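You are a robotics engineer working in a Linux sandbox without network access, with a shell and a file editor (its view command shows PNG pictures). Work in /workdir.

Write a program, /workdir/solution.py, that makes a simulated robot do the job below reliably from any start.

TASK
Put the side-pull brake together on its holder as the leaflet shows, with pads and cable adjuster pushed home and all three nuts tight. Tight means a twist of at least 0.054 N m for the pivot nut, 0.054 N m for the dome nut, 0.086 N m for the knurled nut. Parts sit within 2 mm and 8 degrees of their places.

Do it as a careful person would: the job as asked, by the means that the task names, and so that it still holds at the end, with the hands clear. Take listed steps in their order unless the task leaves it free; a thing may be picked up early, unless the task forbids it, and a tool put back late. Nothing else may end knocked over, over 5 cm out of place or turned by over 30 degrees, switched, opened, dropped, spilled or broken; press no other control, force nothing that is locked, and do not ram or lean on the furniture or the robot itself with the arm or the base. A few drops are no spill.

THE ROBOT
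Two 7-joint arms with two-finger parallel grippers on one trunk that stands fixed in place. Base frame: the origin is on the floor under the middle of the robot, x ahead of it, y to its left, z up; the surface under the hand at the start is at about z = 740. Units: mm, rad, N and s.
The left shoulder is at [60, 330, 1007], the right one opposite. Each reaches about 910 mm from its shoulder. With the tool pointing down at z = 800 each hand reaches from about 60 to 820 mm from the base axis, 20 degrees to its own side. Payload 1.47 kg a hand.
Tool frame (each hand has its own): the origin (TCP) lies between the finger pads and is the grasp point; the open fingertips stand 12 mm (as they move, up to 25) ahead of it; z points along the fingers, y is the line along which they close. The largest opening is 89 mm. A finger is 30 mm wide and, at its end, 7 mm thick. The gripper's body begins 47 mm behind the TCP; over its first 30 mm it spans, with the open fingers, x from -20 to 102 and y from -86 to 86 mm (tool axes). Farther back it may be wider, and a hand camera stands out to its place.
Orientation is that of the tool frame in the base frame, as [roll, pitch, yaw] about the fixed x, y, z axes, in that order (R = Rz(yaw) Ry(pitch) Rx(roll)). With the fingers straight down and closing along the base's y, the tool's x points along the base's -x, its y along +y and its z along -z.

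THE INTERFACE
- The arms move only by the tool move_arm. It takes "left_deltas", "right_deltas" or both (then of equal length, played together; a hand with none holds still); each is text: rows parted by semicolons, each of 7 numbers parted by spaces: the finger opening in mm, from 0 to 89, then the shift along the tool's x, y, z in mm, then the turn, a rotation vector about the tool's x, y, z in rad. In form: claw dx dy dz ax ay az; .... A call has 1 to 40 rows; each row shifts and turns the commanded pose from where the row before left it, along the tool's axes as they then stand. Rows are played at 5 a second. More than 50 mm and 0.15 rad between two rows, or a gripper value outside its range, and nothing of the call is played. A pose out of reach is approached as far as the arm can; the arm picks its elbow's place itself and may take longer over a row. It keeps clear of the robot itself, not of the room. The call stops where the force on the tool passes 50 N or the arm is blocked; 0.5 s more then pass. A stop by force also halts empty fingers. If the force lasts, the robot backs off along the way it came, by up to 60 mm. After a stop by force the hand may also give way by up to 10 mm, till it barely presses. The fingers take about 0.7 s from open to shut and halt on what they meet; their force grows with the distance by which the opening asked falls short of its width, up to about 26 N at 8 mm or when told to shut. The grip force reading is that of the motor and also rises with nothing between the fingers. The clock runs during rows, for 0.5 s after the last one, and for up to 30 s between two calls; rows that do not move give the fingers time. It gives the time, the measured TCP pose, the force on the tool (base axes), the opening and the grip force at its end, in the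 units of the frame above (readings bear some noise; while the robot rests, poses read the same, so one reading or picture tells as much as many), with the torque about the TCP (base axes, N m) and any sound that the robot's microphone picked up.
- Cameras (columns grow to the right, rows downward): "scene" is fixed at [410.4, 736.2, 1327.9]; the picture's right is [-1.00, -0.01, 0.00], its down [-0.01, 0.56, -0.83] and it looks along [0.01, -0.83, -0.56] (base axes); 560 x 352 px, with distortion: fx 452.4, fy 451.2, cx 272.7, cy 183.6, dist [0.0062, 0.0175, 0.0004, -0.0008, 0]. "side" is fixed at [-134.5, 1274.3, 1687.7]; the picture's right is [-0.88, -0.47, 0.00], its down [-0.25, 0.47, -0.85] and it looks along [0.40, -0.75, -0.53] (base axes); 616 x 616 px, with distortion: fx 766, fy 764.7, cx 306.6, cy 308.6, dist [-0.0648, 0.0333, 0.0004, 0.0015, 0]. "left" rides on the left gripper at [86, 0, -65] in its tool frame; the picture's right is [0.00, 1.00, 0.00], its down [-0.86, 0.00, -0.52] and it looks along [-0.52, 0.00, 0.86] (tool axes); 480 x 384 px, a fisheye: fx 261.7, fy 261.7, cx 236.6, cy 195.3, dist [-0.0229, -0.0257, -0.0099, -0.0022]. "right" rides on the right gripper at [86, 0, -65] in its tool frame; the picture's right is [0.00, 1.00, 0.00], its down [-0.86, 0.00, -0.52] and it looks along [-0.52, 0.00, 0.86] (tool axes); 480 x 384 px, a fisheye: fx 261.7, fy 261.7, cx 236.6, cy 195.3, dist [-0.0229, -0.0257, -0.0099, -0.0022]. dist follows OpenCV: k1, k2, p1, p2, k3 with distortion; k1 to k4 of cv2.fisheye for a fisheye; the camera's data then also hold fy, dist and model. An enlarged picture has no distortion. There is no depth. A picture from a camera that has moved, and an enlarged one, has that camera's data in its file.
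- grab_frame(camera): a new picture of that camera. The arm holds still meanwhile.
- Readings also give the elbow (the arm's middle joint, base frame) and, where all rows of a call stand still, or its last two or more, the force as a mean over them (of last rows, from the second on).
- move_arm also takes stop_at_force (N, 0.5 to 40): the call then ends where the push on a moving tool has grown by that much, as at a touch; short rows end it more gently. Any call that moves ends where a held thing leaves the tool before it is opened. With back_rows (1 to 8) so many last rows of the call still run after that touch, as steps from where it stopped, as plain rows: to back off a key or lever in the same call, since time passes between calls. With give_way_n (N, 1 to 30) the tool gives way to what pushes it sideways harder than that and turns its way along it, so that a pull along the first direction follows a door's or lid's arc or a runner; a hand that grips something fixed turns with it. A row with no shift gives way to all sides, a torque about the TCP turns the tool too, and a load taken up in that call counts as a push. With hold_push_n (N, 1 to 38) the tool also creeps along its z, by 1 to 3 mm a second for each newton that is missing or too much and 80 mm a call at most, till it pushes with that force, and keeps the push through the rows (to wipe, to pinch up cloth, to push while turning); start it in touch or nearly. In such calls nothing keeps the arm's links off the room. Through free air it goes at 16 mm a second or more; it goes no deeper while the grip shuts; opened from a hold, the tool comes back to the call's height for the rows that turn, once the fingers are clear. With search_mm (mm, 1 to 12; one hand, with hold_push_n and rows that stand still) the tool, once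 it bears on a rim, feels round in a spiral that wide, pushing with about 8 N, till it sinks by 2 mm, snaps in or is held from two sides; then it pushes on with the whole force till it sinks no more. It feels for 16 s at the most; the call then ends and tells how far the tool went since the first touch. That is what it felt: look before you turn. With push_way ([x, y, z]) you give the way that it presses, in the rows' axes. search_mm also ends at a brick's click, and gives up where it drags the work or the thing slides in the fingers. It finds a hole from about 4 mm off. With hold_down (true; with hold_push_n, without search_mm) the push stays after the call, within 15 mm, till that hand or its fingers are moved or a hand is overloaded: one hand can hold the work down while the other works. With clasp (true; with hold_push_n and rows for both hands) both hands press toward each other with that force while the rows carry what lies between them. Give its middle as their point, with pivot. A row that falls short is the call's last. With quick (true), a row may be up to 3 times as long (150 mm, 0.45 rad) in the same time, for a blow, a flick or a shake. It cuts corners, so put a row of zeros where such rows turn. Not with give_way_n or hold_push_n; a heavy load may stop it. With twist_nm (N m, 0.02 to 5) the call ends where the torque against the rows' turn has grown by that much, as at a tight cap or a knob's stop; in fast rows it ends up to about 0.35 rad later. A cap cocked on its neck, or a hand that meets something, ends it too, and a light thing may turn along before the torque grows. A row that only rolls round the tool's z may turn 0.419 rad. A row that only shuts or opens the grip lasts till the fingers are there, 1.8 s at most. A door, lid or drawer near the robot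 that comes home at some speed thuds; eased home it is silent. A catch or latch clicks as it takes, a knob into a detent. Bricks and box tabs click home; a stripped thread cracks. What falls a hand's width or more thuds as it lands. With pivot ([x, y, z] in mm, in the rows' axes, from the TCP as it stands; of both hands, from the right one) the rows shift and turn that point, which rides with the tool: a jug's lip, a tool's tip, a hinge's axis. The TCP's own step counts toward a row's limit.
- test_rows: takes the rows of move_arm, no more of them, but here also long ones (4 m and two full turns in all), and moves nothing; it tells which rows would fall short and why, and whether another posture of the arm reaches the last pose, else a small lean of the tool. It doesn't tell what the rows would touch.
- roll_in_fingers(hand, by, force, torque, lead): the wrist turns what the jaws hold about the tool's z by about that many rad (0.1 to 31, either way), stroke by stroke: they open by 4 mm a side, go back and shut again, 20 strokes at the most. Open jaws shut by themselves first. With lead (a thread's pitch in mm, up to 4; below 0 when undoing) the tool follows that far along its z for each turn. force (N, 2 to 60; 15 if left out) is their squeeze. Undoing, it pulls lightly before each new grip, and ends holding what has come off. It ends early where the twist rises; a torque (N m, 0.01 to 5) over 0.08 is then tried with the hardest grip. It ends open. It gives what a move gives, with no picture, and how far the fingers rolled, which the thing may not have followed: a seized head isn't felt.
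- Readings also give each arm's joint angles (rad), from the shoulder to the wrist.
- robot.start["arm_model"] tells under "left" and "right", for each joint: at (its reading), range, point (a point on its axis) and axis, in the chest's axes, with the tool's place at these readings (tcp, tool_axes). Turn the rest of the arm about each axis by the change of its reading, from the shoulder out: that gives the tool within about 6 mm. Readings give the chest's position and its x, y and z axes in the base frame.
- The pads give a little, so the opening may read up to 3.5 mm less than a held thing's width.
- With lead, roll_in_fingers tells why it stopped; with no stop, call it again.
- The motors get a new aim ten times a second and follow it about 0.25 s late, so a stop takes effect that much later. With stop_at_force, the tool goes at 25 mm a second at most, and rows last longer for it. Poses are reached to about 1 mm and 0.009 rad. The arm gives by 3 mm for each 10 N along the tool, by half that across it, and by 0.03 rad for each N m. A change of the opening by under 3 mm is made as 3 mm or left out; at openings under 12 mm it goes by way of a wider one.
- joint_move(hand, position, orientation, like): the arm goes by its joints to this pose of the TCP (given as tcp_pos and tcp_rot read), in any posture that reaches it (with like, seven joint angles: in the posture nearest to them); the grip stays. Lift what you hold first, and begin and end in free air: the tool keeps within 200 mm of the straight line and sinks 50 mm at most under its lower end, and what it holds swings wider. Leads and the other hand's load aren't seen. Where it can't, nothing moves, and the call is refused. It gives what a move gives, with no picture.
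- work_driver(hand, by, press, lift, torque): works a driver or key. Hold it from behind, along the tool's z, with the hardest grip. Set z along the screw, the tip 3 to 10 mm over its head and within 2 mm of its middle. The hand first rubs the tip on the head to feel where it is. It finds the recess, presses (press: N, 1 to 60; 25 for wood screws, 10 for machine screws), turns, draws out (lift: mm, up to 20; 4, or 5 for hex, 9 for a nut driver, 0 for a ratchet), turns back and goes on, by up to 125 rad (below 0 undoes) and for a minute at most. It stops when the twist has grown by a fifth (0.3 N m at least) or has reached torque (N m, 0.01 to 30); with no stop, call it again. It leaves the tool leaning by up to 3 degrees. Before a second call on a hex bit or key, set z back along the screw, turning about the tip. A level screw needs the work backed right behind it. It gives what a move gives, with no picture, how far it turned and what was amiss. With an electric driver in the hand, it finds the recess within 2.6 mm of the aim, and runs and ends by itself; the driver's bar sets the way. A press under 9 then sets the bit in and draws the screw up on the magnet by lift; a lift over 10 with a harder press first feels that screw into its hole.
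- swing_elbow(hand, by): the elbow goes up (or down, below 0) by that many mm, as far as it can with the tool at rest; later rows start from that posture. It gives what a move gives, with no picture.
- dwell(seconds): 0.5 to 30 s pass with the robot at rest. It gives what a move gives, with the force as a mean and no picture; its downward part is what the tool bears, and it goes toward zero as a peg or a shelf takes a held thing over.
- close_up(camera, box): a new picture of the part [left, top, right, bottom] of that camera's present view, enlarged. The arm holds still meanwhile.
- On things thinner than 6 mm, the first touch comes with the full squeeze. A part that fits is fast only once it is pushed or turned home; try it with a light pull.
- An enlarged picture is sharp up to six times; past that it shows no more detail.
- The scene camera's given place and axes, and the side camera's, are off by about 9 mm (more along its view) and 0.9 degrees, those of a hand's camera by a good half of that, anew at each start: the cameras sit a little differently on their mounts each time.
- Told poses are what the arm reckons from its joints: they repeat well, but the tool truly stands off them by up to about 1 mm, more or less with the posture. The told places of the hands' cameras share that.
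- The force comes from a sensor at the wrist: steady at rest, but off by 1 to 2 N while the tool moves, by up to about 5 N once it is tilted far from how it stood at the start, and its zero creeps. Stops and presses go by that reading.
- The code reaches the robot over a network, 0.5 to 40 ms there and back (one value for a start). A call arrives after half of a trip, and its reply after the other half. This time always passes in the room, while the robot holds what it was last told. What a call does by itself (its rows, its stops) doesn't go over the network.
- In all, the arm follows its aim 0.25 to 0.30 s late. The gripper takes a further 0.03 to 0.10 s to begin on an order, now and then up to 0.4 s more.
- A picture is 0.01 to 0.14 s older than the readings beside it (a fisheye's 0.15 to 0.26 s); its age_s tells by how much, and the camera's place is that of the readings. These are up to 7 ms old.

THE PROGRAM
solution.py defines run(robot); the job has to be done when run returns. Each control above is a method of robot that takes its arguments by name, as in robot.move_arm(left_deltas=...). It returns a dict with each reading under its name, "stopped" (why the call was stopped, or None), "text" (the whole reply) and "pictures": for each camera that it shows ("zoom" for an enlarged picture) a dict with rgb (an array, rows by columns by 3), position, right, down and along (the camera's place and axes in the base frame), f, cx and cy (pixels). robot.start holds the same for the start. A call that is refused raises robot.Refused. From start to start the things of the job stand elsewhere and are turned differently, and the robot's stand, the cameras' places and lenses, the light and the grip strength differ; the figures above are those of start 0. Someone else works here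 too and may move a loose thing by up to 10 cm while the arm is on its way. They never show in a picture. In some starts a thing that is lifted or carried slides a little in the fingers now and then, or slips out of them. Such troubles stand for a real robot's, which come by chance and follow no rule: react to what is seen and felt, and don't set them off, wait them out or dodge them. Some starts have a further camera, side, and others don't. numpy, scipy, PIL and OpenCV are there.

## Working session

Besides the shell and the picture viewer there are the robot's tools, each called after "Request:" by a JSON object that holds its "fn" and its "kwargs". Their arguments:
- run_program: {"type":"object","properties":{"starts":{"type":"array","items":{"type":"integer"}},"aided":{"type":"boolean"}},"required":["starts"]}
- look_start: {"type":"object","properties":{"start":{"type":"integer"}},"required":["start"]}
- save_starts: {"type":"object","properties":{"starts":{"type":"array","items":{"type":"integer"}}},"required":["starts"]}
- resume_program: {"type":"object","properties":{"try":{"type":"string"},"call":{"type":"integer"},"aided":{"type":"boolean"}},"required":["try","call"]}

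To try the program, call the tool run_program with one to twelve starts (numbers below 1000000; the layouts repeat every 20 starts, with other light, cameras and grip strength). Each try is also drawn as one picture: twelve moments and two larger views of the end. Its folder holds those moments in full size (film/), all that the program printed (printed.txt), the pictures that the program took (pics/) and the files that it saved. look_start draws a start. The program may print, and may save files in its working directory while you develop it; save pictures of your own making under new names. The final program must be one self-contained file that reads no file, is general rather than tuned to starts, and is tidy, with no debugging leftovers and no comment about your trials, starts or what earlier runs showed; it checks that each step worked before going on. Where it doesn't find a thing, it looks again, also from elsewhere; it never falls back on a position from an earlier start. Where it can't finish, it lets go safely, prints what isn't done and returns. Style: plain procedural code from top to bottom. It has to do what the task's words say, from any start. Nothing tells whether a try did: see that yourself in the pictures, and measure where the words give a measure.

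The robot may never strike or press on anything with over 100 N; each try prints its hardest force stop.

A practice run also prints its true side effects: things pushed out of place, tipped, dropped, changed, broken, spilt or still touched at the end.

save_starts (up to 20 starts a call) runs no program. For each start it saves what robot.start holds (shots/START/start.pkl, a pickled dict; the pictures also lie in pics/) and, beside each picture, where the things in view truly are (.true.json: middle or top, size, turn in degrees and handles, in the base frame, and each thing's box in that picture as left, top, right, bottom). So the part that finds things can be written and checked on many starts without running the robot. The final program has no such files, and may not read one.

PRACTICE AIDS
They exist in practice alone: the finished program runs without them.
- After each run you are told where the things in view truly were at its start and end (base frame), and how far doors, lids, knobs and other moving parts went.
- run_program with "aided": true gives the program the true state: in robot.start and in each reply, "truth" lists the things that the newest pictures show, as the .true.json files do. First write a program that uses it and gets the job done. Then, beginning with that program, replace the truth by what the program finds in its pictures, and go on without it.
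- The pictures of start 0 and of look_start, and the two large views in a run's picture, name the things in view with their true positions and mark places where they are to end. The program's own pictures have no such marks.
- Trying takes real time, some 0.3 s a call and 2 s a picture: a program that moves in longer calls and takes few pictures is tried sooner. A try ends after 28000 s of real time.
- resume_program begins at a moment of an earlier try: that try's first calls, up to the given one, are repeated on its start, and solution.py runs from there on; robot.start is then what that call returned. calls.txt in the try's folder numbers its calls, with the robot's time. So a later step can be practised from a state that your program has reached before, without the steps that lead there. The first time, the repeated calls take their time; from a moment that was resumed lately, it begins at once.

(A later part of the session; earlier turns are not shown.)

```bash
cd /workdir && cat src/d_motion.py src/e_look.py
```

```text
# ---------------------------------------------------------------- moving

class Trouble(Exception):
    """A step did not go as planned; it is looked at again and retried."""


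world = SimpleNamespace(robot=None, reply=None, hands=[], holder=None, parts=[], busy=None)
HOVER = 32.0
SIDE_STIFFNESS = 6.7


def note(*words):
    print(*words)


def new_hand(name):
    side = 1 if name == "left" else -1
    hand = SimpleNamespace(name=name, side=side, lens=np.eye(4), mount=LENS, bias=np.eye(4), site=None,
                           opening=89.0, held=None, board=None, fisheye=world.reply["pictures"][name])
    hand.aim = tool(hand)
    return hand


def read(hand, what):
    return world.reply[f"{hand.name}_{what}"]


def told_tool(hand):
    return frame(read(hand, "tcp_pos"), Rotation.from_euler("xyz", read(hand, "tcp_rot")).as_matrix())


def tool(hand):
    """Where the tool is, in the same reckoning as the hand's camera."""
    T = told_tool(hand)
    return frame(T[:3, 3] + hand.bias[:3, 3], hand.bias[:3, :3] @ T[:3, :3])


def width(hand):
    return read(hand, "gripper_width")


def force(hand):
    return np.array(read(hand, "ft_force"))


def stance(position, yaw, way=-Z):
    """A tool frame: turned by yaw from the pose with the camera toward the robot, then leaned to point along way."""
    return shift(*position) @ swing(-Z, way) @ turn(Z, yaw) @ DOWN


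def yaw_of(hand, T):
    """The yaw of a tool frame, counted within the range that this hand's wrist can go through."""
    yaw = heading(-(swing(T[:3, 2], -Z) @ T)[:3, 0])
    return hand.side * (2.5 + wrap(hand.side * yaw - 2.5))


def line(hand, start, goal, step, swivel):
    """Frames from start to goal, at most step mm and swivel rad apart."""
    yaws = yaw_of(hand, start), yaw_of(hand, goal)
    lean = np.arccos(np.clip(start[:3, 2] @ goal[:3, 2], -1, 1))
    n = int(np.ceil(max(np.linalg.norm(goal[:3, 3] - start[:3, 3]) / step,
                        (abs(yaws[1] - yaws[0]) + lean) / swivel) - 1e-6))
    return [stance(start[:3, 3] + s * (goal[:3, 3] - start[:3, 3]), yaws[0] + s * (yaws[1] - yaws[0]),
                   start[:3, 2] + s * (goal[:3, 2] - start[:3, 2])) for s in np.arange(1, n + 1) / n]


def as_rows(hand, frames, openings):
    """The rows that lead through frames, and the commanded pose after each."""
    rows, aims, aim = [], [], hand.aim
    for T, opening in zip(frames, openings):
        step = inv(aim) @ T
        row = np.r_[step[:3, 3].round(1), rotvec(step).round(3)]
        aim = aim @ nudge(row)
        rows.append(" ".join(f"{v:.3f}" for v in (opening, *row)))
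        aims.append(aim)
    return rows, aims


def path(hand, goals, step, swivel):
    frames = [hand.aim]
    for goal in goals:
        frames += line(hand, frames[-1], goal, step, swivel)
    return frames[1:]


def reachable(hand, goals):
    frames = path(hand, goals, 400, 0.8) or [hand.aim]
    rows, _ = as_rows(hand, frames, [hand.opening] * len(frames))
    try:
        reply = world.robot.test_rows(**{f"{hand.name}_deltas": ";".join(rows)})
    except world.robot.Refused:
        return False
    return "every row is in reach" in reply["text"]


def play(hand, frames, openings=None, **options):
    """Plays frames; returns why the arm stopped early, or None."""
    openings = openings or [hand.opening] * len(frames)
    for first in range(0, len(frames), 40):
        rows, aims = as_rows(hand, frames[first:first + 40], openings[first:first + 40])
        start = hand.aim
        try:
            world.reply = world.robot.move_arm(**{f"{hand.name}_deltas": ";".join(rows)}, **options)
        except world.robot.Refused as refusal:
            raise Trouble(f"a move was refused: {refusal}")
        stopped, now = world.reply["stopped"], tool(hand)
        hand.aim = aims[-1]
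        miss, load = now[:3, 3] - hand.aim[:3, 3], np.linalg.norm(force(hand))
        if stopped and "stop_at_force" in options and np.abs(rotvec(inv(start) @ hand.aim)).max() < 0.02:
            way = unit(hand.aim[:3, 3] - start[:3, 3])
            hand.aim = shift(*way * (miss @ way)) @ hand.aim
        elif stopped:
            hand.aim = now
        elif np.linalg.norm(miss) + 130 * np.linalg.norm(rotvec(inv(now) @ hand.aim)) > 9 + load:
            hand.aim = now
            return "the arm fell short"
        elif load < 2.5 and len(set(rows)) > 1:
            hand.aim = hand.aim @ nudge(0.3 * np.r_[(inv(hand.aim) @ now)[:3, 3], rotvec(inv(hand.aim) @ now)])
        if stopped:
            return stopped
    return None


def move(hand, *goals, step=40.0):
    """Goes through goals in free air and comes to rest."""
    frames = path(hand, goals, step, 0.14)
    stopped = play(hand, frames + frames[-1:] * 2)
    if stopped:
        raise Trouble(stopped)


def set_fingers(hand, opening):
    hand.opening = float(np.clip(opening, 0, 89))
    play(hand, [hand.aim] * 2)


def raised(T, dz):
    return shift(z=dz) @ T


def route(hand, start, goal):
    """Goals that lead from start up, over everything on the board and down to goal."""
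    level = hand.site[2, 3] + 140
    return [raised(T, max(level - T[2, 3], 0)) for T in (start, goal)] + [goal]


def park(hand):
    """Takes a hand up and off to its own side."""
    move(hand, raised(hand.aim, max(940 - hand.aim[2, 3], 0)), stance((330, hand.side * 470, 1000), hand.side))


def take_turn(hand):
    """Gives the room over the board to one hand."""
    if world.busy not in (None, hand):
        park(world.busy)
    world.busy = hand


# ---------------------------------------------------------------- looking

def camera(hand):
    return tool(hand) @ hand.mount


def picture(hand, window):
    """An enlarged picture of a window of the hand's camera; also brings the tool's reading in line with it."""
    shot = world.robot.close_up(camera=hand.name, box=[float(v) for v in window])["pictures"]["zoom"]
    u, _, v = np.linalg.svd(np.c_[shot["right"], shot["down"], shot["along"]])
    view = {key: shot[key] for key in ("rgb", "f", "cx", "cy")}
    view.update(told=frame(shot["position"], u @ v), opening=width(hand))
    view["cam"] = view["told"] @ hand.lens
    view["tool"] = view["cam"] @ inv(hand.mount)
    before, told = tool(hand), told_tool(hand)
    hand.bias = frame(view["tool"][:3, 3] - told[:3, 3], view["tool"][:3, :3] @ told[:3, :3].T)
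    hand.aim = tool(hand) @ inv(before) @ hand.aim
    return view


def look(hand, point, half):
    """An enlarged picture of about half mm to each side of a point."""
    lens = hand.fisheye
    at = apply(inv(camera(hand)), point)
    angle = np.arctan2(np.hypot(at[0], at[1]), at[2])
    radius = lens["f"] * angle * (1 + lens["dist"][0] * angle ** 2 + lens["dist"][1] * angle ** 4)
    rows, columns = lens["rgb"].shape[:2]
    reach = float(np.clip(lens["f"] * half / np.linalg.norm(at), 36, rows / 2 - 20))
    u, v = np.clip(unit(at[:2]) * radius + (lens["cx"], lens["cy"]), reach, (columns - reach, rows - reach))
    return picture(hand, (u - reach, v - reach, u + reach, v + reach))


def own_fingers(hand, view):
    """The hand's fingers as covers for outline."""
    if "fingers" not in view:
        view["fingers"] = [finger_model(view["opening"]), knuckle_model(view["opening"])]
        for model in view["fingers"]:
            model["slack"] = -0.5
    return [(model, inv(hand.mount)) for model in view["fingers"]]


def vantage(hand, point, yaw, distance, lean=0.0, above=0.25):
    """The tool frame from which the camera sees point at this distance, a little clear of the fingers."""
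    T = turn(Z, yaw) @ turn(Y, lean) @ DOWN
    return shift(*point - apply(T @ hand.mount, distance * unit((0, -above, 1)))) @ T


def go_look(hand, point, half, distance=220.0, yaws=(0, 0.8, 1.6, 2.4, 3.1), above=0.25):
    """Takes the open hand to the first vantage in reach and looks at a point of the site; None if there is none."""
    take_turn(hand)
    point = apply(hand.site, point)
    for lean in (0.0, -0.25):
        for yaw in yaws:
            goals = route(hand, hand.aim, vantage(hand, point, hand.side * yaw, distance, lean, above))
            if reachable(hand, goals):
                move(hand, goals[0])
                hand.opening = 89.0
                move(hand, *goals[1:])
                return look(hand, point, half)
    return None


def chroma(rgb):
    """Lightness, red over green and green over blue, as logarithms."""
    c = np.log(cv2.GaussianBlur(rgb.astype(np.float32), (0, 0), 1.0) + 12)
    return np.stack([c.mean(2), c[..., 0] - c[..., 1], c[..., 1] - c[..., 2]], -1)


def spot_holder(view, top):
    """The middle and the heading of the blue plate in a wide view, or None."""
    c = chroma(view["rgb"])
    blue = cv2.morphologyEx((c[..., 1] + c[..., 2] < -0.25).astype(np.uint8), cv2.MORPH_OPEN, np.ones((3, 3)))
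    best = None
    for contour in cv2.findContours(blue, cv2.RETR_EXTERNAL, cv2.CHAIN_APPROX_NONE)[0]:
        points = on_level(view, contour[:, 0], top)[:, :2].astype(np.float32)
        middle, size, angle = cv2.minAreaRect(points)
        misfit = abs(min(size) - 126) + abs(max(size) - 138) + 100 * (1 - cv2.contourArea(points) / max(np.prod(size), 1))
        if misfit < 45 and (best is None or misfit < best[0]):
            best = misfit, np.array(middle), np.radians(angle + (90 if size[0] > size[1] else 0))
    return best and best[1:]


def find_site(hand):
    """Roughly where the holder stands, looked for from above."""
    board_top = 740 + BOARD_THICK
    for x, y in ((400, 60), (320, 160), (480, 160), (400, -80)):
        move(hand, stance((x, hand.side * y, 1020), 0))
        seen = spot_holder(picture(hand, (60, 5, 415, 360)), board_top + PLATE_TOP)
        if seen is None:
            continue
        view = look(hand, (*seen[0], board_top + PLATE_TOP), 105)
        tries = []
        for angle in seen[1] + np.arange(4) * np.pi / 2:
            S = shift(*seen[0], board_top) @ turn(Z, angle) @ shift(14, -6)
            q, quality = fit(lambda q: [(view, HOLDER, inv(view["cam"]) @ S @ nudge(q), own_fingers(hand, view))],
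                             np.zeros(6), (8, 8, 8, 0.01, 0.01, 0.05), (40, 30, 20, 14, 9, 6, 4, 3))
            tries.append((quality, S @ shift(*q[:3]) @ turn(Z, q[5])))
        quality, S = max(tries, key=lambda t: t[0])
        if quality > 0.55:
            return S, view
    raise Trouble("the holder was not found")


def calibrate(hand):
    """Finds how the camera really sits on the hand, from the holder seen all round and from the fingers."""
    take_turn(hand)
    S, first = find_site(hand)
    middle = apply(S, (-14, 6, 25))
    holder_views, finger_views = [first], []
    for yaw, distance, opening in ((0, 210, 89), (1.5, 260, 60), (3.0, 210, 30)):
        goal = vantage(hand, middle, hand.side * yaw, distance)
        if reachable(hand, [goal]):
            hand.opening = opening
            move(hand, goal)
            holder_views.append(look(hand, middle, 90))
            finger_views.append(look(hand, apply(tool(hand), (0, 0, tip(opening))), 18 + opening / 2))
    if len(finger_views) < 2:
        raise Trouble("the holder could not be seen from all round")
    fingers = [(finger_model(v["opening"]), knuckle_model(v["opening"])) for v in finger_views]

    # The parameters: the camera's error (6), the site's (4), the fingers' (3) and that of each posture (3 each).
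    def holder_sights(q):
        site = S @ shift(*q[6:9]) @ turn(Z, q[9])
        return [(v, HOLDER, inv(shift(*error) @ v["told"] @ nudge(q[:6])) @ site, own_fingers(hand, v))
                for v, error in zip(holder_views, q[13:].reshape(-1, 3))]

    def finger_sights(q):
        T = inv(shift(*q[10:13]) @ LENS @ nudge(q[:6]))
        return [(v, f, T, [(k, T)]) for v, (f, k) in zip(finger_views, fingers)]

    spread = np.r_[8, 8, 8, 0.01, 0.01, 0.01, 10, 10, 10, 0.02, 1.5, 0.5, 1.5, np.full(3 * len(holder_views), 0.3)]
    q, _ = fit(holder_sights, 0 * spread, spread, (60, 45, 30, 20, 14, 9, 6), 8)
    # Turning about the upright leaves the camera's height on the hand open; only the fingers show it.
    higher = np.zeros(len(q))
    higher[:3], higher[8] = -LENS[2, :3], 1
    tries = [fit(lambda h: finger_sights(q + h * higher), [start], [4], (14, 9, 6), 8) for start in range(-32, 33, 4)]
    q = q + max(tries, key=lambda t: t[1])[0] * higher
    hand.mount = LENS @ nudge(q[:6])
    q, quality = fit(lambda q: holder_sights(q) + finger_sights(q), q, spread, (16, 11, 7, 5, 3, 3), 6)
    quality = min(quality, fit(finger_sights, q, 1e-3 * spread, (3,))[1])
    note("calibrated", hand.name, len(holder_views), (q[:13] * np.r_[1, 1, 1, 1e3, 1e3, 1e3, 1, 1, 1, 1e3, 1, 1, 1]).round(1), round(quality, 2), (S @ shift(*q[6:9]))[:3, 3].round(2))
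    if quality < 0.35:
        raise Trouble("the camera could not be calibrated")
    hand.lens, hand.mount = nudge(q[:6]), shift(*q[10:13]) @ LENS @ nudge(q[:6])
    hand.site = S @ shift(*q[6:9]) @ turn(Z, q[9])
    grid = np.mgrid[-170:91:10, -230:231:10, 0:1].reshape(3, -1).T
    grid = apply(hand.site, grid[np.abs(grid[:, :2] - (-14, 6)).max(1) > 85])
    samples = []
    for view in holder_views + [look(hand, middle, 130)]:
        uv = pixels(dict(view, cam=view["told"] @ hand.lens), grid).astype(int)
        uv = uv[((uv >= 0) & (uv < view["rgb"].shape[1::-1])).all(1)]
        samples.append(chroma(view["rgb"])[uv[:, 1], uv[:, 0]])
    hand.board = np.median(np.concatenate(samples), 0)
```

```bash
cd /workdir && cat src/f_find.py
```

```text
# ---------------------------------------------------------------- finding parts

def ramp(value, none, full):
    return np.clip((value - none) / (full - none), 0, 1)


def likeness(hand, view, colour):
    """How much each pixel looks like a colour, judged against the board's colour."""
    if colour not in view:
        light, red, yellow = np.moveaxis(chroma(view["rgb"]) - hand.board, 2, 0)
        warm = red + yellow
        not_blue = ramp(warm, -0.85, -0.68)
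        if colour == "red":
            share = ramp(red - 0.5 * yellow, 0.25, 0.5)
        elif colour == "brass":
            share = ramp(yellow - 0.5 * np.abs(red), 0.04, 0.22)
        elif colour == "grey":
            share = ramp(warm, -0.12, -0.32) * not_blue * ramp(red, 0.1, 0) * ramp(light, -0.45, -0.05)
        else:
            share = np.minimum(ramp(warm, -0.05, -0.22) * not_blue * ramp(light, -0.1, -0.35),
                               ramp(-light / 0.35 - warm / 0.2, 2.1, 4.0))
        view[colour] = share.astype(np.float32)
    return view[colour]


def site_in(hand, view):
    return inv(view["cam"]) @ hand.site


def paint(canvas, view, shape, T, scale=1.0, corner=(0, 0)):
    """Fills the silhouette of a shape whose frame in the camera's frame is T."""
    for loft in shape:
        seen = apply(T, loft)
        if seen[..., 2].min() > 10:
            uv = np.round((project(view, seen) - corner) * scale * 8).astype(np.int32)
            for k in range(len(uv) - 1):
                cv2.fillConvexPoly(canvas, cv2.convexHull(uv[k:k + 2].reshape(-1, 2)), 1, cv2.LINE_8, 3)
    return canvas


def covers(hand, view, part, near, radius):
    """The things that may hide a part: the fingers, the holder and the parts within radius of a place."""
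    C = site_in(hand, view)
    return own_fingers(hand, view) + [
        (p.model, C @ p.pose) for p in [world.holder] + world.parts if p is not part and p.pose is not None
        and np.linalg.norm(centre(p.model, p.pose) - near) < p.model["radius"] + radius]


def centre(model, T):
    return apply(T, model["middle"])


def unexplained(hand, view, colour, known):
    """The likeness of a colour, without the known things."""
    mask = np.zeros(view["rgb"].shape[:2], np.uint8)
    for model, T in known:
        shape = model["shape"][1:] if model is HOLDER else model["shape"]
        paint(mask, view, shape, T)
    return likeness(hand, view, colour) * (1 - cv2.dilate(mask, np.ones((5, 5))))


def contrast_mask(inside, border):
    """Weights that give the mean within a silhouette less the mean just around it."""
    around = cv2.dilate(inside, cv2.getStructuringElement(cv2.MORPH_ELLIPSE, (2 * border + 1,) * 2)) - inside
    return (inside / max(inside.sum(), 1) - around / max(around.sum(), 1)).astype(np.float32)


def refine(hand, part, pose, views, spread, reaches=(8, 5, 3, 3), colour=None):
    """Fits a part's pose on the site to views; spread is along and about the site's axes."""
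    middle = centre(part.model, pose)
    known = [covers(hand, view, part, middle, part.model["radius"] + 40) + [(SLAB, site_in(hand, view))]
             for view in views]

    def moved(q):
        return shift(*middle) @ nudge(q) @ shift(*-middle) @ pose

    q, quality = fit(lambda q: [(v, part.model, site_in(hand, v) @ moved(q), k) for v, k in zip(views, known)],
                     np.zeros(6), spread, reaches, 7 if colour else 4, colour)
    return moved(q), quality


def colour_match(hand, part, pose, views):
    """How well a part's silhouette stands out in its colour, from about 0 to 1."""
    scores = []
    for view in views:
        T = site_in(hand, view) @ pose
        inside = paint(np.zeros(view["rgb"].shape[:2], np.uint8), view, part.model["painted"], T)
        weights = contrast_mask(inside, int(2 * view["f"] / np.linalg.norm(T[:3, 3])) + 1)
        known = covers(hand, view, part, centre(part.model, pose), part.model["radius"] + 40)
        scores.append((weights * unexplained(hand, view, COLOURS[part.kind], known)).sum())
    return float(np.mean(scores))


def judge(hand, part, pose, views, spread, reaches=(12, 8, 5, 3, 3)):
    """A fitted pose and a score of how well both the edges and the colour agree with it."""
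    pose, quality = refine(hand, part, pose, views, spread, reaches)
    return pose, np.sqrt(quality * max(colour_match(hand, part, pose, views), 0))


def rough_poses(hand, part, views, guess, upset):
    """The best places near guess for each way in which a part may lie, best first."""
    model = part.model
    pitch, reach = model["radius"] / 20, 14 + model["radius"] / 3
    top = 50 if floor_at(guess) > 0 else 17
    steps = np.arange(-reach, reach, max(pitch, 1.0))
    grid = np.stack(np.meshgrid(guess[0] + steps, guess[1] + steps, np.arange(-10, top, max(pitch, 1.5))), -1)
    grid = grid.reshape(-1, 3)
    foot = np.r_[guess[:2], floor_at(guess)]
    afloat = 0 if part.kind in ARMS else 0.1 * ramp(np.abs(grid[:, 2] - floor_at(grid)), 1.5, 5)
    poses = []
    for T in resting_turns(part.kind, upset):
        low = apply(T, model["points"])[:, 2].min()
        poses.append(shift(*foot - np.r_[centre(model, T)[:2], low]) @ T)
    maps = []
    for view in views:
        C = site_in(hand, view)
        scale = np.linalg.norm(apply(C, foot)) / view["f"] / pitch
        offsets = np.round((project(view, apply(C, grid)) - project(view, apply(C, foot))) * scale).astype(int)
        first = offsets.min(0)
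        corner = project(view, apply(C, foot + Z * min(model["radius"], 16))) - 36 / scale
        share = unexplained(hand, view, COLOURS[part.kind], covers(hand, view, part, foot, model["radius"] + 70))
        share = cv2.GaussianBlur(share, (0, 0), 0.4 / scale)
        crop = cv2.warpAffine(share, np.c_[np.eye(2) * scale, -corner * scale - first],
                              [int(n) for n in offsets.max(0) - first + 72])
        maps.append((view, C, scale, corner, crop, offsets - first))
    found = []
    for T in poses:
        total = -afloat * len(views)
        for view, C, scale, corner, crop, offsets in maps:
            inside = paint(np.zeros((72, 72), np.uint8), view, model["painted"], C @ T, scale, corner)
            total = total + cv2.matchTemplate(crop, contrast_mask(inside, 3), cv2.TM_CCORR)[offsets[:, 1], offsets[:, 0]]
        found.append((total.max() / len(views), shift(*grid[total.argmax()] - foot) @ T))
    return sorted(found, key=lambda f: -f[0])


def clearance(part, pose):
    """How far a part is over the floor or the peg that it would rest on."""
    points = apply(pose, part.model["points"])
    gaps = [(points[:, 2] - floor_at(points)).min()]
    if any(np.linalg.norm(centre(part.model, pose)[:2] - peg) < 14 for peg in PEGS.values()):
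        gaps += [points[:, 2].min() - PEG_TOP, points[:, 2].min() - PEG_TOP - 4]
    return min(gaps, key=abs)


def recognise(hand, part, views, guess, upset=False):
    """The likeliest pose of a part near guess, and a score that is over about 0.45 where it is the part."""
    best, tried = (0.0, None), []
    for rough, pose in rough_poses(hand, part, views, guess, upset):
        face = 0 if part.kind in ARMS else tuple(pose[2, :3].round(1))
        if rough < 0.15 or tried.count(face) >= {"spring": 24, "red": 8, "silver": 8}.get(part.kind, 3):
            continue
        tried.append(face)
        if part.kind in ARMS:
            pose, _ = refine(hand, part, pose, views, (4, 4, 4, 0.2, 0.2, 0.2), (26, 18, 12, 8), COLOURS[part.kind])
        pose, score = judge(hand, part, pose, views, (3, 3, 3, 0.12, 0.12, 0.15), (14, 10, 7, 5, 3, 3))
        if part.kind not in ARMS:
            score *= 1 - 0.2 * ramp(abs(clearance(part, pose)), 2, 6)
        best = max(best, (score, pose), key=lambda b: b[0])
    return best


def settled(hand, part, pose, views):
    """The pose of a small part, made to rest exactly on what is under it and fitted again."""
    pose = righted(part.kind, pose)
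    if part.kind in ARMS:
        return pose
    middle = centre(part.model, pose)
    upright = tilt(pose) < (0.06 if part.kind == "pad" else 0.14)
    rest = shift(*middle) @ swing(pose[:3, 2], Z) @ shift(*-middle) @ pose if upright else pose
    gap, lean = clearance(part, rest), 1e-5 if upright else 0.05
    if abs(gap) > 3.5:
        return pose
    return refine(hand, part, raised(rest, -gap), views, (2, 2, 1e-3, lean, lean, 0.05))[0]


def blobs(hand, view, colour, radius):
    """Places (strength, point) where something of a colour and about this radius lies that isn't known yet."""
    known = covers(hand, view, None, np.zeros(3), 1000)
    per_mm = view["f"] / (view["cam"][2, 3] - hand.site[2, 3])

    def disc(mm):
        return cv2.getStructuringElement(cv2.MORPH_ELLIPSE, (int(mm * per_mm) | 1,) * 2)

    share = cv2.morphologyEx(unexplained(hand, view, colour, known), cv2.MORPH_OPEN, disc(2.5))
    share = share - cv2.morphologyEx(likeness(hand, view, colour), cv2.MORPH_OPEN, disc(28))
    size = min(0.45 * radius, 17)
    share = cv2.GaussianBlur(np.maximum(share, 0), (0, 0), size * per_mm) * max(size / 8, 1)
    peaks = np.argwhere((share >= cv2.dilate(share, disc(3 * size))) & (share > 0.12))
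    points = apply(inv(hand.site), on_level(view, peaks[:, ::-1], hand.site[2, 3] + 5))
    return [(share[v, u] * (0.4 if p[0] > BOARD[1] + 28 else 1), p) for (v, u), p in zip(peaks, points)
            if BOARD[0] - 68 < p[0] < BOARD[1] + 140 and 8 < min(u, v) and max(u, v) < len(share) - 8]


def nearest_hand(place):
    y = apply(world.hands[0].site, place)[1]
    return max(world.hands, key=lambda hand: hand.side * y + 100 * (hand is world.busy))


def examine(wanted, place, upset):
    """Looks closely at a place from several sides and takes note of the wanted part that lies there, if one does."""
    hand, views = nearest_hand(place), []
    half = max(part.model["radius"] for part in wanted) + 30
    kinds = {part.kind: part for part in reversed(wanted)}
    score = 0
    for yaws in ((0, 0.5, 3.1), (1.9, 1.5, 2.4, 1.1), (3.4, 3.0, 2.6, 0.9)):
        views += filter(None, [go_look(hand, place, half, 220, yaws, 0.1)])
        if len(views) < 2:
            continue
        results = [(*recognise(hand, part, views, place), part) for part in kinds.values()]
        if upset:
            results += [(*recognise(hand, part, views, place, True), part) for part in kinds.values() if part.kind in ARMS]
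        score, pose, part = max(results, key=lambda r: r[0])
        note("examined", hand.name, place.round(), [(r[2].kind, round(r[0], 2)) for r in results], views[-1]["n"])
        if not 0.3 < score < 0.62:
            break
    if score < 0.42:
        return
    rivals = {p.kind: p for p in world.parts if not p.fitted and COLOURS[p.kind] == COLOURS[part.kind]
              and p.kind not in (*kinds, *ARMS) and part.kind not in ARMS}
    if all(recognise(hand, rival, views, place)[0] < score + 0.08 for rival in rivals.values()):
        part.pose = settled(hand, part, pose, views)
        note("  found", part.name, apply(hand.site, centre(part.model, part.pose)).round(1), round(np.degrees(tilt(part.pose))))


def survey(hand, places=None, yaws=(0, 0.8, 1.6, 2.4, 3.1)):
    """Wide views of some places, or of the hand's half of the table."""
    places = places or [(x, hand.side * y, 0) for x, y in ((55, 90), (55, 280), (-135, 280), (-135, 90))]
    return [(hand, view) for view in (go_look(hand, place, 135, 340, yaws, 0.3) for place in places) if view]


def search(views, wanted, thorough=False):
    """Looks closely at whatever in the wide views might be one of the wanted parts."""
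    for colour in ("brass", "black", "grey", "red"):
        seen = []
        while len(seen) < 5 and (missing := [p for p in wanted if p.pose is None and COLOURS[p.kind] == colour]):
            radii = {60 if p.kind in ARMS else min(p.model["radius"], 12) for p in missing}
            found = [(strength, point) for hand, view in views for radius in radii
                     for strength, point in blobs(hand, view, colour, radius)
                     if (thorough or strength > 0.25) and all(np.linalg.norm(point - p) > 14 for p in seen)]
            if not found:
                break
            note("blobs", colour, [(round(s, 2), p[:2].round()) for s, p in sorted(found, key=lambda b: -b[0])[:4]])
            seen.append(max(found, key=lambda blob: blob[0])[1])
            examine(missing, seen[-1], thorough)


def seat_of(part):
    return part.carrier.pose @ part.seat


def off_seat(part, point):
    """How far a point is from the line along which a part goes onto its seat, and how far back along it."""
    offset = apply(inv(part.carrier.pose), point) - part.seat[:3, 3]
    return np.linalg.norm(np.cross(offset, part.back)), offset @ part.back


def sight_fitted(hand, part, view, outs):
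    """The pose of a part on its pin or in its slot, tried at these distances from its seat; None if it isn't there."""
    tries = []
    for out in outs:
        for angle in (0, 0.35, 0.7) if part.kind in ("nut", "dome") else (0,):
            pose = part.carrier.pose @ shift(*part.back * out) @ part.seat @ turn(Z, angle)
            spread = np.r_[0.7 + 0.8 * part.back, 0.02, 0.08 if part.kind == "adjuster" else 0.02,
                           0.15 if part.kind in NUTS else 0.03]
            pose, quality = refine(hand, part, pose, [view], spread, (12, 8, 5, 3, 3))
            inside = paint(np.zeros(view["rgb"].shape[:2], np.uint8), view, part.model["painted"], site_in(hand, view) @ pose)
            colour = (likeness(hand, view, COLOURS[part.kind]) * inside).sum() / max(inside.sum(), 1)
            tries.append((np.sqrt(quality * colour), pose))
    score, pose = max(tries, key=lambda t: t[0])
    note("seat", part.name, round(score, 2), (inv(seat_of(part)) @ pose)[:3, 3].round(2), np.degrees(rotvec(inv(seat_of(part)) @ pose)).round(1), view["n"])
    return pose if score > 0.35 else None


def look_at_seat(hand, part):
    """Looks for a part on or over its seat from two sides."""
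    for yaws in ((1.6, 1.1, 2.1), (0, 3.1, 0.5)):
        view = go_look(hand, centre(part.model, seat_of(part)), part.model["radius"] + 25, 170, yaws, 0.2)
        pose = view and sight_fitted(hand, part, view, np.arange(0, part.travel, 2.5))
        if pose is not None:
            return pose
    return None


def locate(part):
    """Finds a part again: on its seat or close to where it last was, else anywhere on the table."""
    hands = world.hands
    if part.last is not None:
        hand = nearest_hand(part.last)
        hands = sorted(hands, key=lambda h: h is not hand)
        place = np.r_[part.last[:2], floor_at(part.last) + 5]
        if np.linalg.norm((part.last - centre(part.model, seat_of(part)))[:2]) < 30:
            part.pose = look_at_seat(hand, part)
        else:
            examine([part], place, True)
        if part.pose is None:
            search(survey(hand, [place]), [part], part.kind in ARMS)
    for yaws, thorough in (((0, 0.8, 1.6, 2.4, 3.1), part.kind in ARMS), ((2.4, 1.6, 3.1, 0.8), True)):
        for hand in hands:
            if part.pose is None:
                search(survey(hand, None, yaws), [part], thorough)
    if part.pose is None:
        raise Trouble(f"the {part.name} was not found")
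```

```bash
cd /workdir && cat src/g_plan.py
```

```text
# ---------------------------------------------------------------- choosing grips

MAP_CORNER, MAP_SIZE = np.array([-340, -440]), (880, 640)

# Where a part may be gripped: the point between the pads, the heading of the fingers' flat side (degrees), the
# part's width there, how far the fingertips reach past the point, and a cost.
GRIPS = {
    "spacer": [((0, 0, 4), a, 18, 2.5, 0) for a in range(0, 180, 15)],
    "knurled": [((0, 0, 4), a, 16, 1.8, 0) for a in range(0, 180, 15)],
    "nut": [((0, 0, 2.5), a, 10, 1.6, 0) for a in (0, 60, 120)],
    "dome": [((0, 0, 2.5), a, 10, 1.6, 0) for a in (0, 60, 120)],
    "spring": [((1.4, 0, 3), 90, 18.8, 3, 0)],
    "red": [((0, 0, 3), 76, 17.9, 3.8, 0), ((0.8, 29, 3), 93, 13.1, 3.8, 2),
            ((-7.6, -15.5, 3), 64, 17.3, 3.8, 1), ((-13.5, -23.3, 3), 44, 16.9, 3.8, 2)],
    "silver": [((-13.8, 23.2, 3), 137, 17, 3.8, 0), ((-18.5, 26.7, 3), 147, 17.5, 3.8, 1),
               ((25.5, 33, 3), 70, 13.6, 3.8, 1)],
    "pad": [((0, 0, 38), 90, 13, 4, 0)],
    "adjuster": [((17.2, 0, 0), 0, 13, 2.5, 0)],
}
for kind, across in (("brass", 16.6), ("nylon", 16.8), ("steel", 14.8)):
    GRIPS[kind] = [((0, 0, 1), a, across, depth, cost) for a in range(0, 180, 15) for depth, cost in ((3.3, 0), (1, 3))]


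def relief(without):
    """Height maps of the site without one part: widened a little, and widened by a comfortable margin."""
    cells = np.mgrid[:MAP_SIZE[0], :MAP_SIZE[1]][::-1].transpose(1, 2, 0) + MAP_CORNER
    heights = floor_at(cells).astype(np.float32)
    shape = placed(world.holder.pose, HOLDER["shape"][1:]) + RACK["shape"]
    for part in world.parts:
        if part is not without and part.pose is not None:
            shape = shape + placed(part.pose, part.model["shape"])
    bands = [loft[k:k + 2].reshape(-1, 3) for loft in shape for k in range(len(loft) - 1)]
    tops = np.full(MAP_SIZE, -99, np.float32)
    for band in sorted(bands, key=lambda b: b[:, 2].max()):
        cv2.fillConvexPoly(tops, cv2.convexHull(np.round(band[:, :2] - MAP_CORNER).astype(np.int32)), band[:, 2].max())
    heights = np.maximum(heights, tops)
    leaflet = ((cells[..., 0] - BOARD[1] - 32) * 1.8 - BOARD_THICK).astype(np.float32)
    return [np.maximum(cv2.dilate(heights, cv2.getStructuringElement(cv2.MORPH_ELLIPSE, (n, n))), leaflet - gap)
            for n, gap in ((3, 14), (9, -8))]


def hand_points(opening):
    """Points on the edges and the front faces of the hand, in the tool's frame."""
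    points = []
    for middle, half in zip(*hand_boxes(opening)):
        n = np.ceil(2 * half / (3.0 if half[1] < 7 else 9.0)).astype(int) + 1
        grid = np.stack(np.meshgrid(*[np.linspace(-1, 1, k) for k in n]), -1).reshape(-1, 3)
        on_edge = (np.abs(grid) > 0.999).sum(1) >= 2
        points.append(middle + half * grid[on_edge | (grid[:, 2] > 0.999) | (np.abs(grid[:, 0]) > 0.999)])
    return np.concatenate(points)


def overlap(heights, points):
    """How far points would have to rise to be clear of a height map."""
    cell = np.clip(np.round(points[:, 1::-1] - MAP_CORNER[::-1]).astype(int), 0, np.array(MAP_SIZE) - 1)
    return float((heights[cell[:, 0], cell[:, 1]] - points[:, 2]).max())


def crowding(maps, points):
    """The cost of how near the hand comes to other things."""
    tight, roomy = overlap(maps[0], points), overlap(maps[1], points)
    return 30 * max(tight - 0.3, 0) + 1.5 * max(tight + 1, 0) + 0.6 * min(max(roomy - max(tight, 0), 0), 8)


def awkwardness(hand, T):
    """The cost of a tool frame's lean and of its yaw."""
    lean = np.degrees(np.arccos(np.clip(-T[2, 2], -1, 1)))
    yaw = hand.side * yaw_of(hand, T)
    return (lean / 25) ** 2 + 100 * max(lean - 66, 0) + 3 * max(0.2 - yaw, 0) + 2 * max(yaw - 3.3, 0)


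def righted(kind, T):
    """The most upright of the poses that look the same as T."""
    middle = MODELS[kind]["middle"]
    if kind == "adjuster":
        up = T[2, :3]
        return T @ turn(X, np.arctan2(-up[1], up[2]))
    if T[2, 2] < 0 and kind not in ARMS + ("dome",):
        T = T @ shift(*middle) @ turn(X, np.pi) @ shift(*-middle)
    if kind in ROUND and tilt(T) > 0.02:
        T = T @ turn(Z, heading(T[2, :2]))
    return T


def grip_frame(point, yaw, gap, depth, pitch=0.0, roll=0.0, aside=0.0):
    angles = np.radians([yaw, pitch, roll])
    return (shift(*point) @ turn(Z, angles[0]) @ turn(Y, angles[1]) @ turn(X, angles[2]) @ DOWN
            @ shift(aside, 0, depth - tip(gap)))


def fitting_grips(kind):
    """Grips (tool frame in the part's frame, width, cost) with which a part can be fitted."""
    variants = [(0, 0, 0, 0)]
    if kind in ARMS:
        variants += [(0, roll, 0, 2) for roll in (-12, 12)] + [(pitch, 0, 0, 3) for pitch in (-7, 7)]
    elif kind in WASHERS + ("spacer", "pad"):
        variants += [(0, 0, aside, 1.5 + abs(aside) / 6) for aside in (-11, -6, 6, 11)]
    return [(grip_frame(point, yaw + half, gap, depth, pitch, roll, aside), gap, cost + extra)
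            for point, yaw, gap, depth, cost in GRIPS[kind] for half in (0, 180)
            for pitch, roll, aside, extra in variants]


def turning_grips(kind):
    """Slanted grips with which a part that lies on its side can be set upright."""
    spots = [(point, yaw, gap) for point, yaw, gap, _, _ in GRIPS[kind] if kind not in ROUND or yaw == 0]
    if kind == "pad":
        spots = [((0, 0, 32), 90, 13), ((2, 0, 32), 0, 11.5)]
    elif kind == "adjuster":
        spots = [((6.5, 0, 0), 0, 13)]
    elif kind in ("nut", "dome"):
        spots += [((0, 0, 2.5), a, 11.6) for a in (30, 90, 150)]
    return [(grip_frame(point, yaw + half, gap, depth, pitch, 0, aside), gap, abs(aside) / 12 + 4 - depth)
            for point, yaw, gap in spots for half in (0, 180) for pitch in range(-120, 121, 15)
            for depth in (3, 4) for aside in (-12.5, -8, 0, 8, 12.5)]


def takeable(hand, part, grips, maps):
    """The grips that reach a part where it lies, each with its opening and its cost."""
    found, points = [], {}
    for G, gap, cost in grips:
        T = part.pose @ G
        cost += awkwardness(hand, T)
        if cost < 40 and abs(T[2, 1]) < 0.6:
            for play, extra in ((4, 0), (2, 2.5)):
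                opening = round(gap + 2 * play)
                if opening not in points:
                    points[opening] = hand_points(opening)
                found.append((cost + extra + crowding(maps, apply(T, points[opening])), G, gap, opening))
    return sorted((f for f in found if f[0] < 40), key=lambda f: f[0])[:80]


def seat_turns(part):
    """The poses on its seat that are all right for a part."""
    if part.kind in ROUND + NUTS:
        return [seat_of(part) @ turn(Z, a) for a in np.arange(24) * np.pi / 12]
    return [seat_of(part)]


def fitting_plans(hand, part, maps):
    """Ways for a hand to take a part and fit it."""
    plans, best_yaw = [], 3.1 if part.kind in NUTS and hand.side > 0 else 1.6
    for cost, G, gap, opening in takeable(hand, part, fitting_grips(part.kind), maps):
        points = apply(G, hand_points(gap + 6))
        options = []
        for S in seat_turns(part):
            lift = max(overlap(maps[0], apply(S, points)) + 0.5, 0) if part.kind in WASHERS else 0
            S = raised(S, min(lift, 3.5))
            yaw = hand.side * yaw_of(hand, S @ G)
            options.append((crowding(maps, apply(S, points)) + awkwardness(hand, S @ G) + abs(yaw - best_yaw), S))
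        extra, S = min(options, key=lambda o: o[0])
        plans.append(SimpleNamespace(hand=hand, cost=cost + extra, grip=G, gap=gap, opening=opening, goal=S))
    return plans


def free_spot(maps, near, radius):
    """The nearest place on the bare board with room around it."""
    bare = (np.abs(maps[0]) < 0.01).astype(np.uint8)
    room = cv2.distanceTransform(bare, cv2.DIST_L2, 3)
    cells = np.argwhere(room >= min(radius, room.max()))[:, ::-1] + MAP_CORNER
    return np.r_[cells[np.linalg.norm(cells - near[:2], axis=1).argmin()], 0]


def turning_plans(hand, part, maps):
    """Ways for a hand to take a part and set it down upright, or so nearly that it tips the right way."""
    spot = free_spot(maps, centre(part.model, part.pose), part.model["radius"] + 22)
    leans, drop = {"pad": ((0,), 0.5), "dome": ((0, 15), 6)}.get(part.kind, ((0, 20, 40), 14))
    plans = []
    for cost, G, gap, opening in takeable(hand, part, turning_grips(part.kind), maps)[:40]:
        points = apply(G, hand_points(gap + 8))
        for lean in leans:
            U = swing(part.pose[:3, 2], Z) @ part.pose
            U = turn(unit(np.cross(Z, part.pose[:3, 2])), min(np.radians(lean), tilt(part.pose))) @ U
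            options = []
            for a in np.arange(12) * np.pi / 6:
                S = turn(Z, a) @ U
                S = shift(*spot - np.r_[centre(part.model, S)[:2], apply(S, part.model["points"])[:, 2].min()]) @ S
                lift = max(overlap(maps[0], apply(S, points)) + 1, 0)
                outward = (S @ G)[:2, 2] @ unit((1, -0.5 * hand.side))
                options.append((lift / 2 + 50 * max(lift - drop, 0) + awkwardness(hand, S @ G) - 2 * outward
                                + crowding(maps, apply(raised(S, lift), points)), raised(S, lift)))
            for extra, S in sorted(options, key=lambda o: o[0])[:2]:
                plans.append(SimpleNamespace(hand=hand, cost=cost + extra + lean / 12, grip=G, gap=gap,
                                             opening=opening, goal=S))
    return plans


def alike(hand, T, others):
    """How many of the pairs (hand, tool frame) are close to this one."""
    return sum(h is hand and np.linalg.norm(rotvec(inv(F) @ T)) < 0.3 and np.linalg.norm((F - T)[:3, 3]) < 30
               for h, F in others)


def choose(part, planner):
    """The cheapest plan that is in a hand's reach, or None; grips that have been tried count against a plan."""
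    maps = relief(part)
    plans = []
    for hand in world.hands:
        across = max(-hand.side * apply(hand.site, centre(part.model, part.pose))[1], 0)
        for plan in planner(hand, part, maps):
            if plan.cost < 40:
                plan.cost += (across / 40 + 0.5 * (hand is not world.busy)
                              + 3 * alike(hand, hand.site @ part.pose @ plan.grip, part.tried))
                plans.append(plan)
    failed = []
    for plan in sorted(plans, key=lambda p: p.cost):
        hand = plan.hand
        start, end = hand.site @ part.pose @ plan.grip, hand.site @ plan.goal @ plan.grip
        if alike(hand, start, failed) or alike(hand, end, failed):
            continue
        take_turn(hand)
        there = route(hand, hand.aim, start @ shift(z=-HOVER)) + [start]
        if not reachable(hand, there):
            failed.append((hand, start))
        elif not reachable(hand, there + route(hand, start, end)):
            failed.append((hand, end))
        else:
            part.tried.append((hand, start))
            note("PLAN", planner.__name__, part.name, hand.name, round(plan.cost, 1), plan.opening, plan.grip[:3, 3].round(1), "yaws", round(yaw_of(hand, start), 2), round(yaw_of(hand, end), 2), "leans", np.degrees(np.arccos(-np.clip([start[2, 2], end[2, 2]], -1, 1))).round(), "z", plan.goal[2, 3].round(1), "unreachable", len(failed))
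            return plan
    note("no plan", planner.__name__, len(plans), len(failed))
    return None
```

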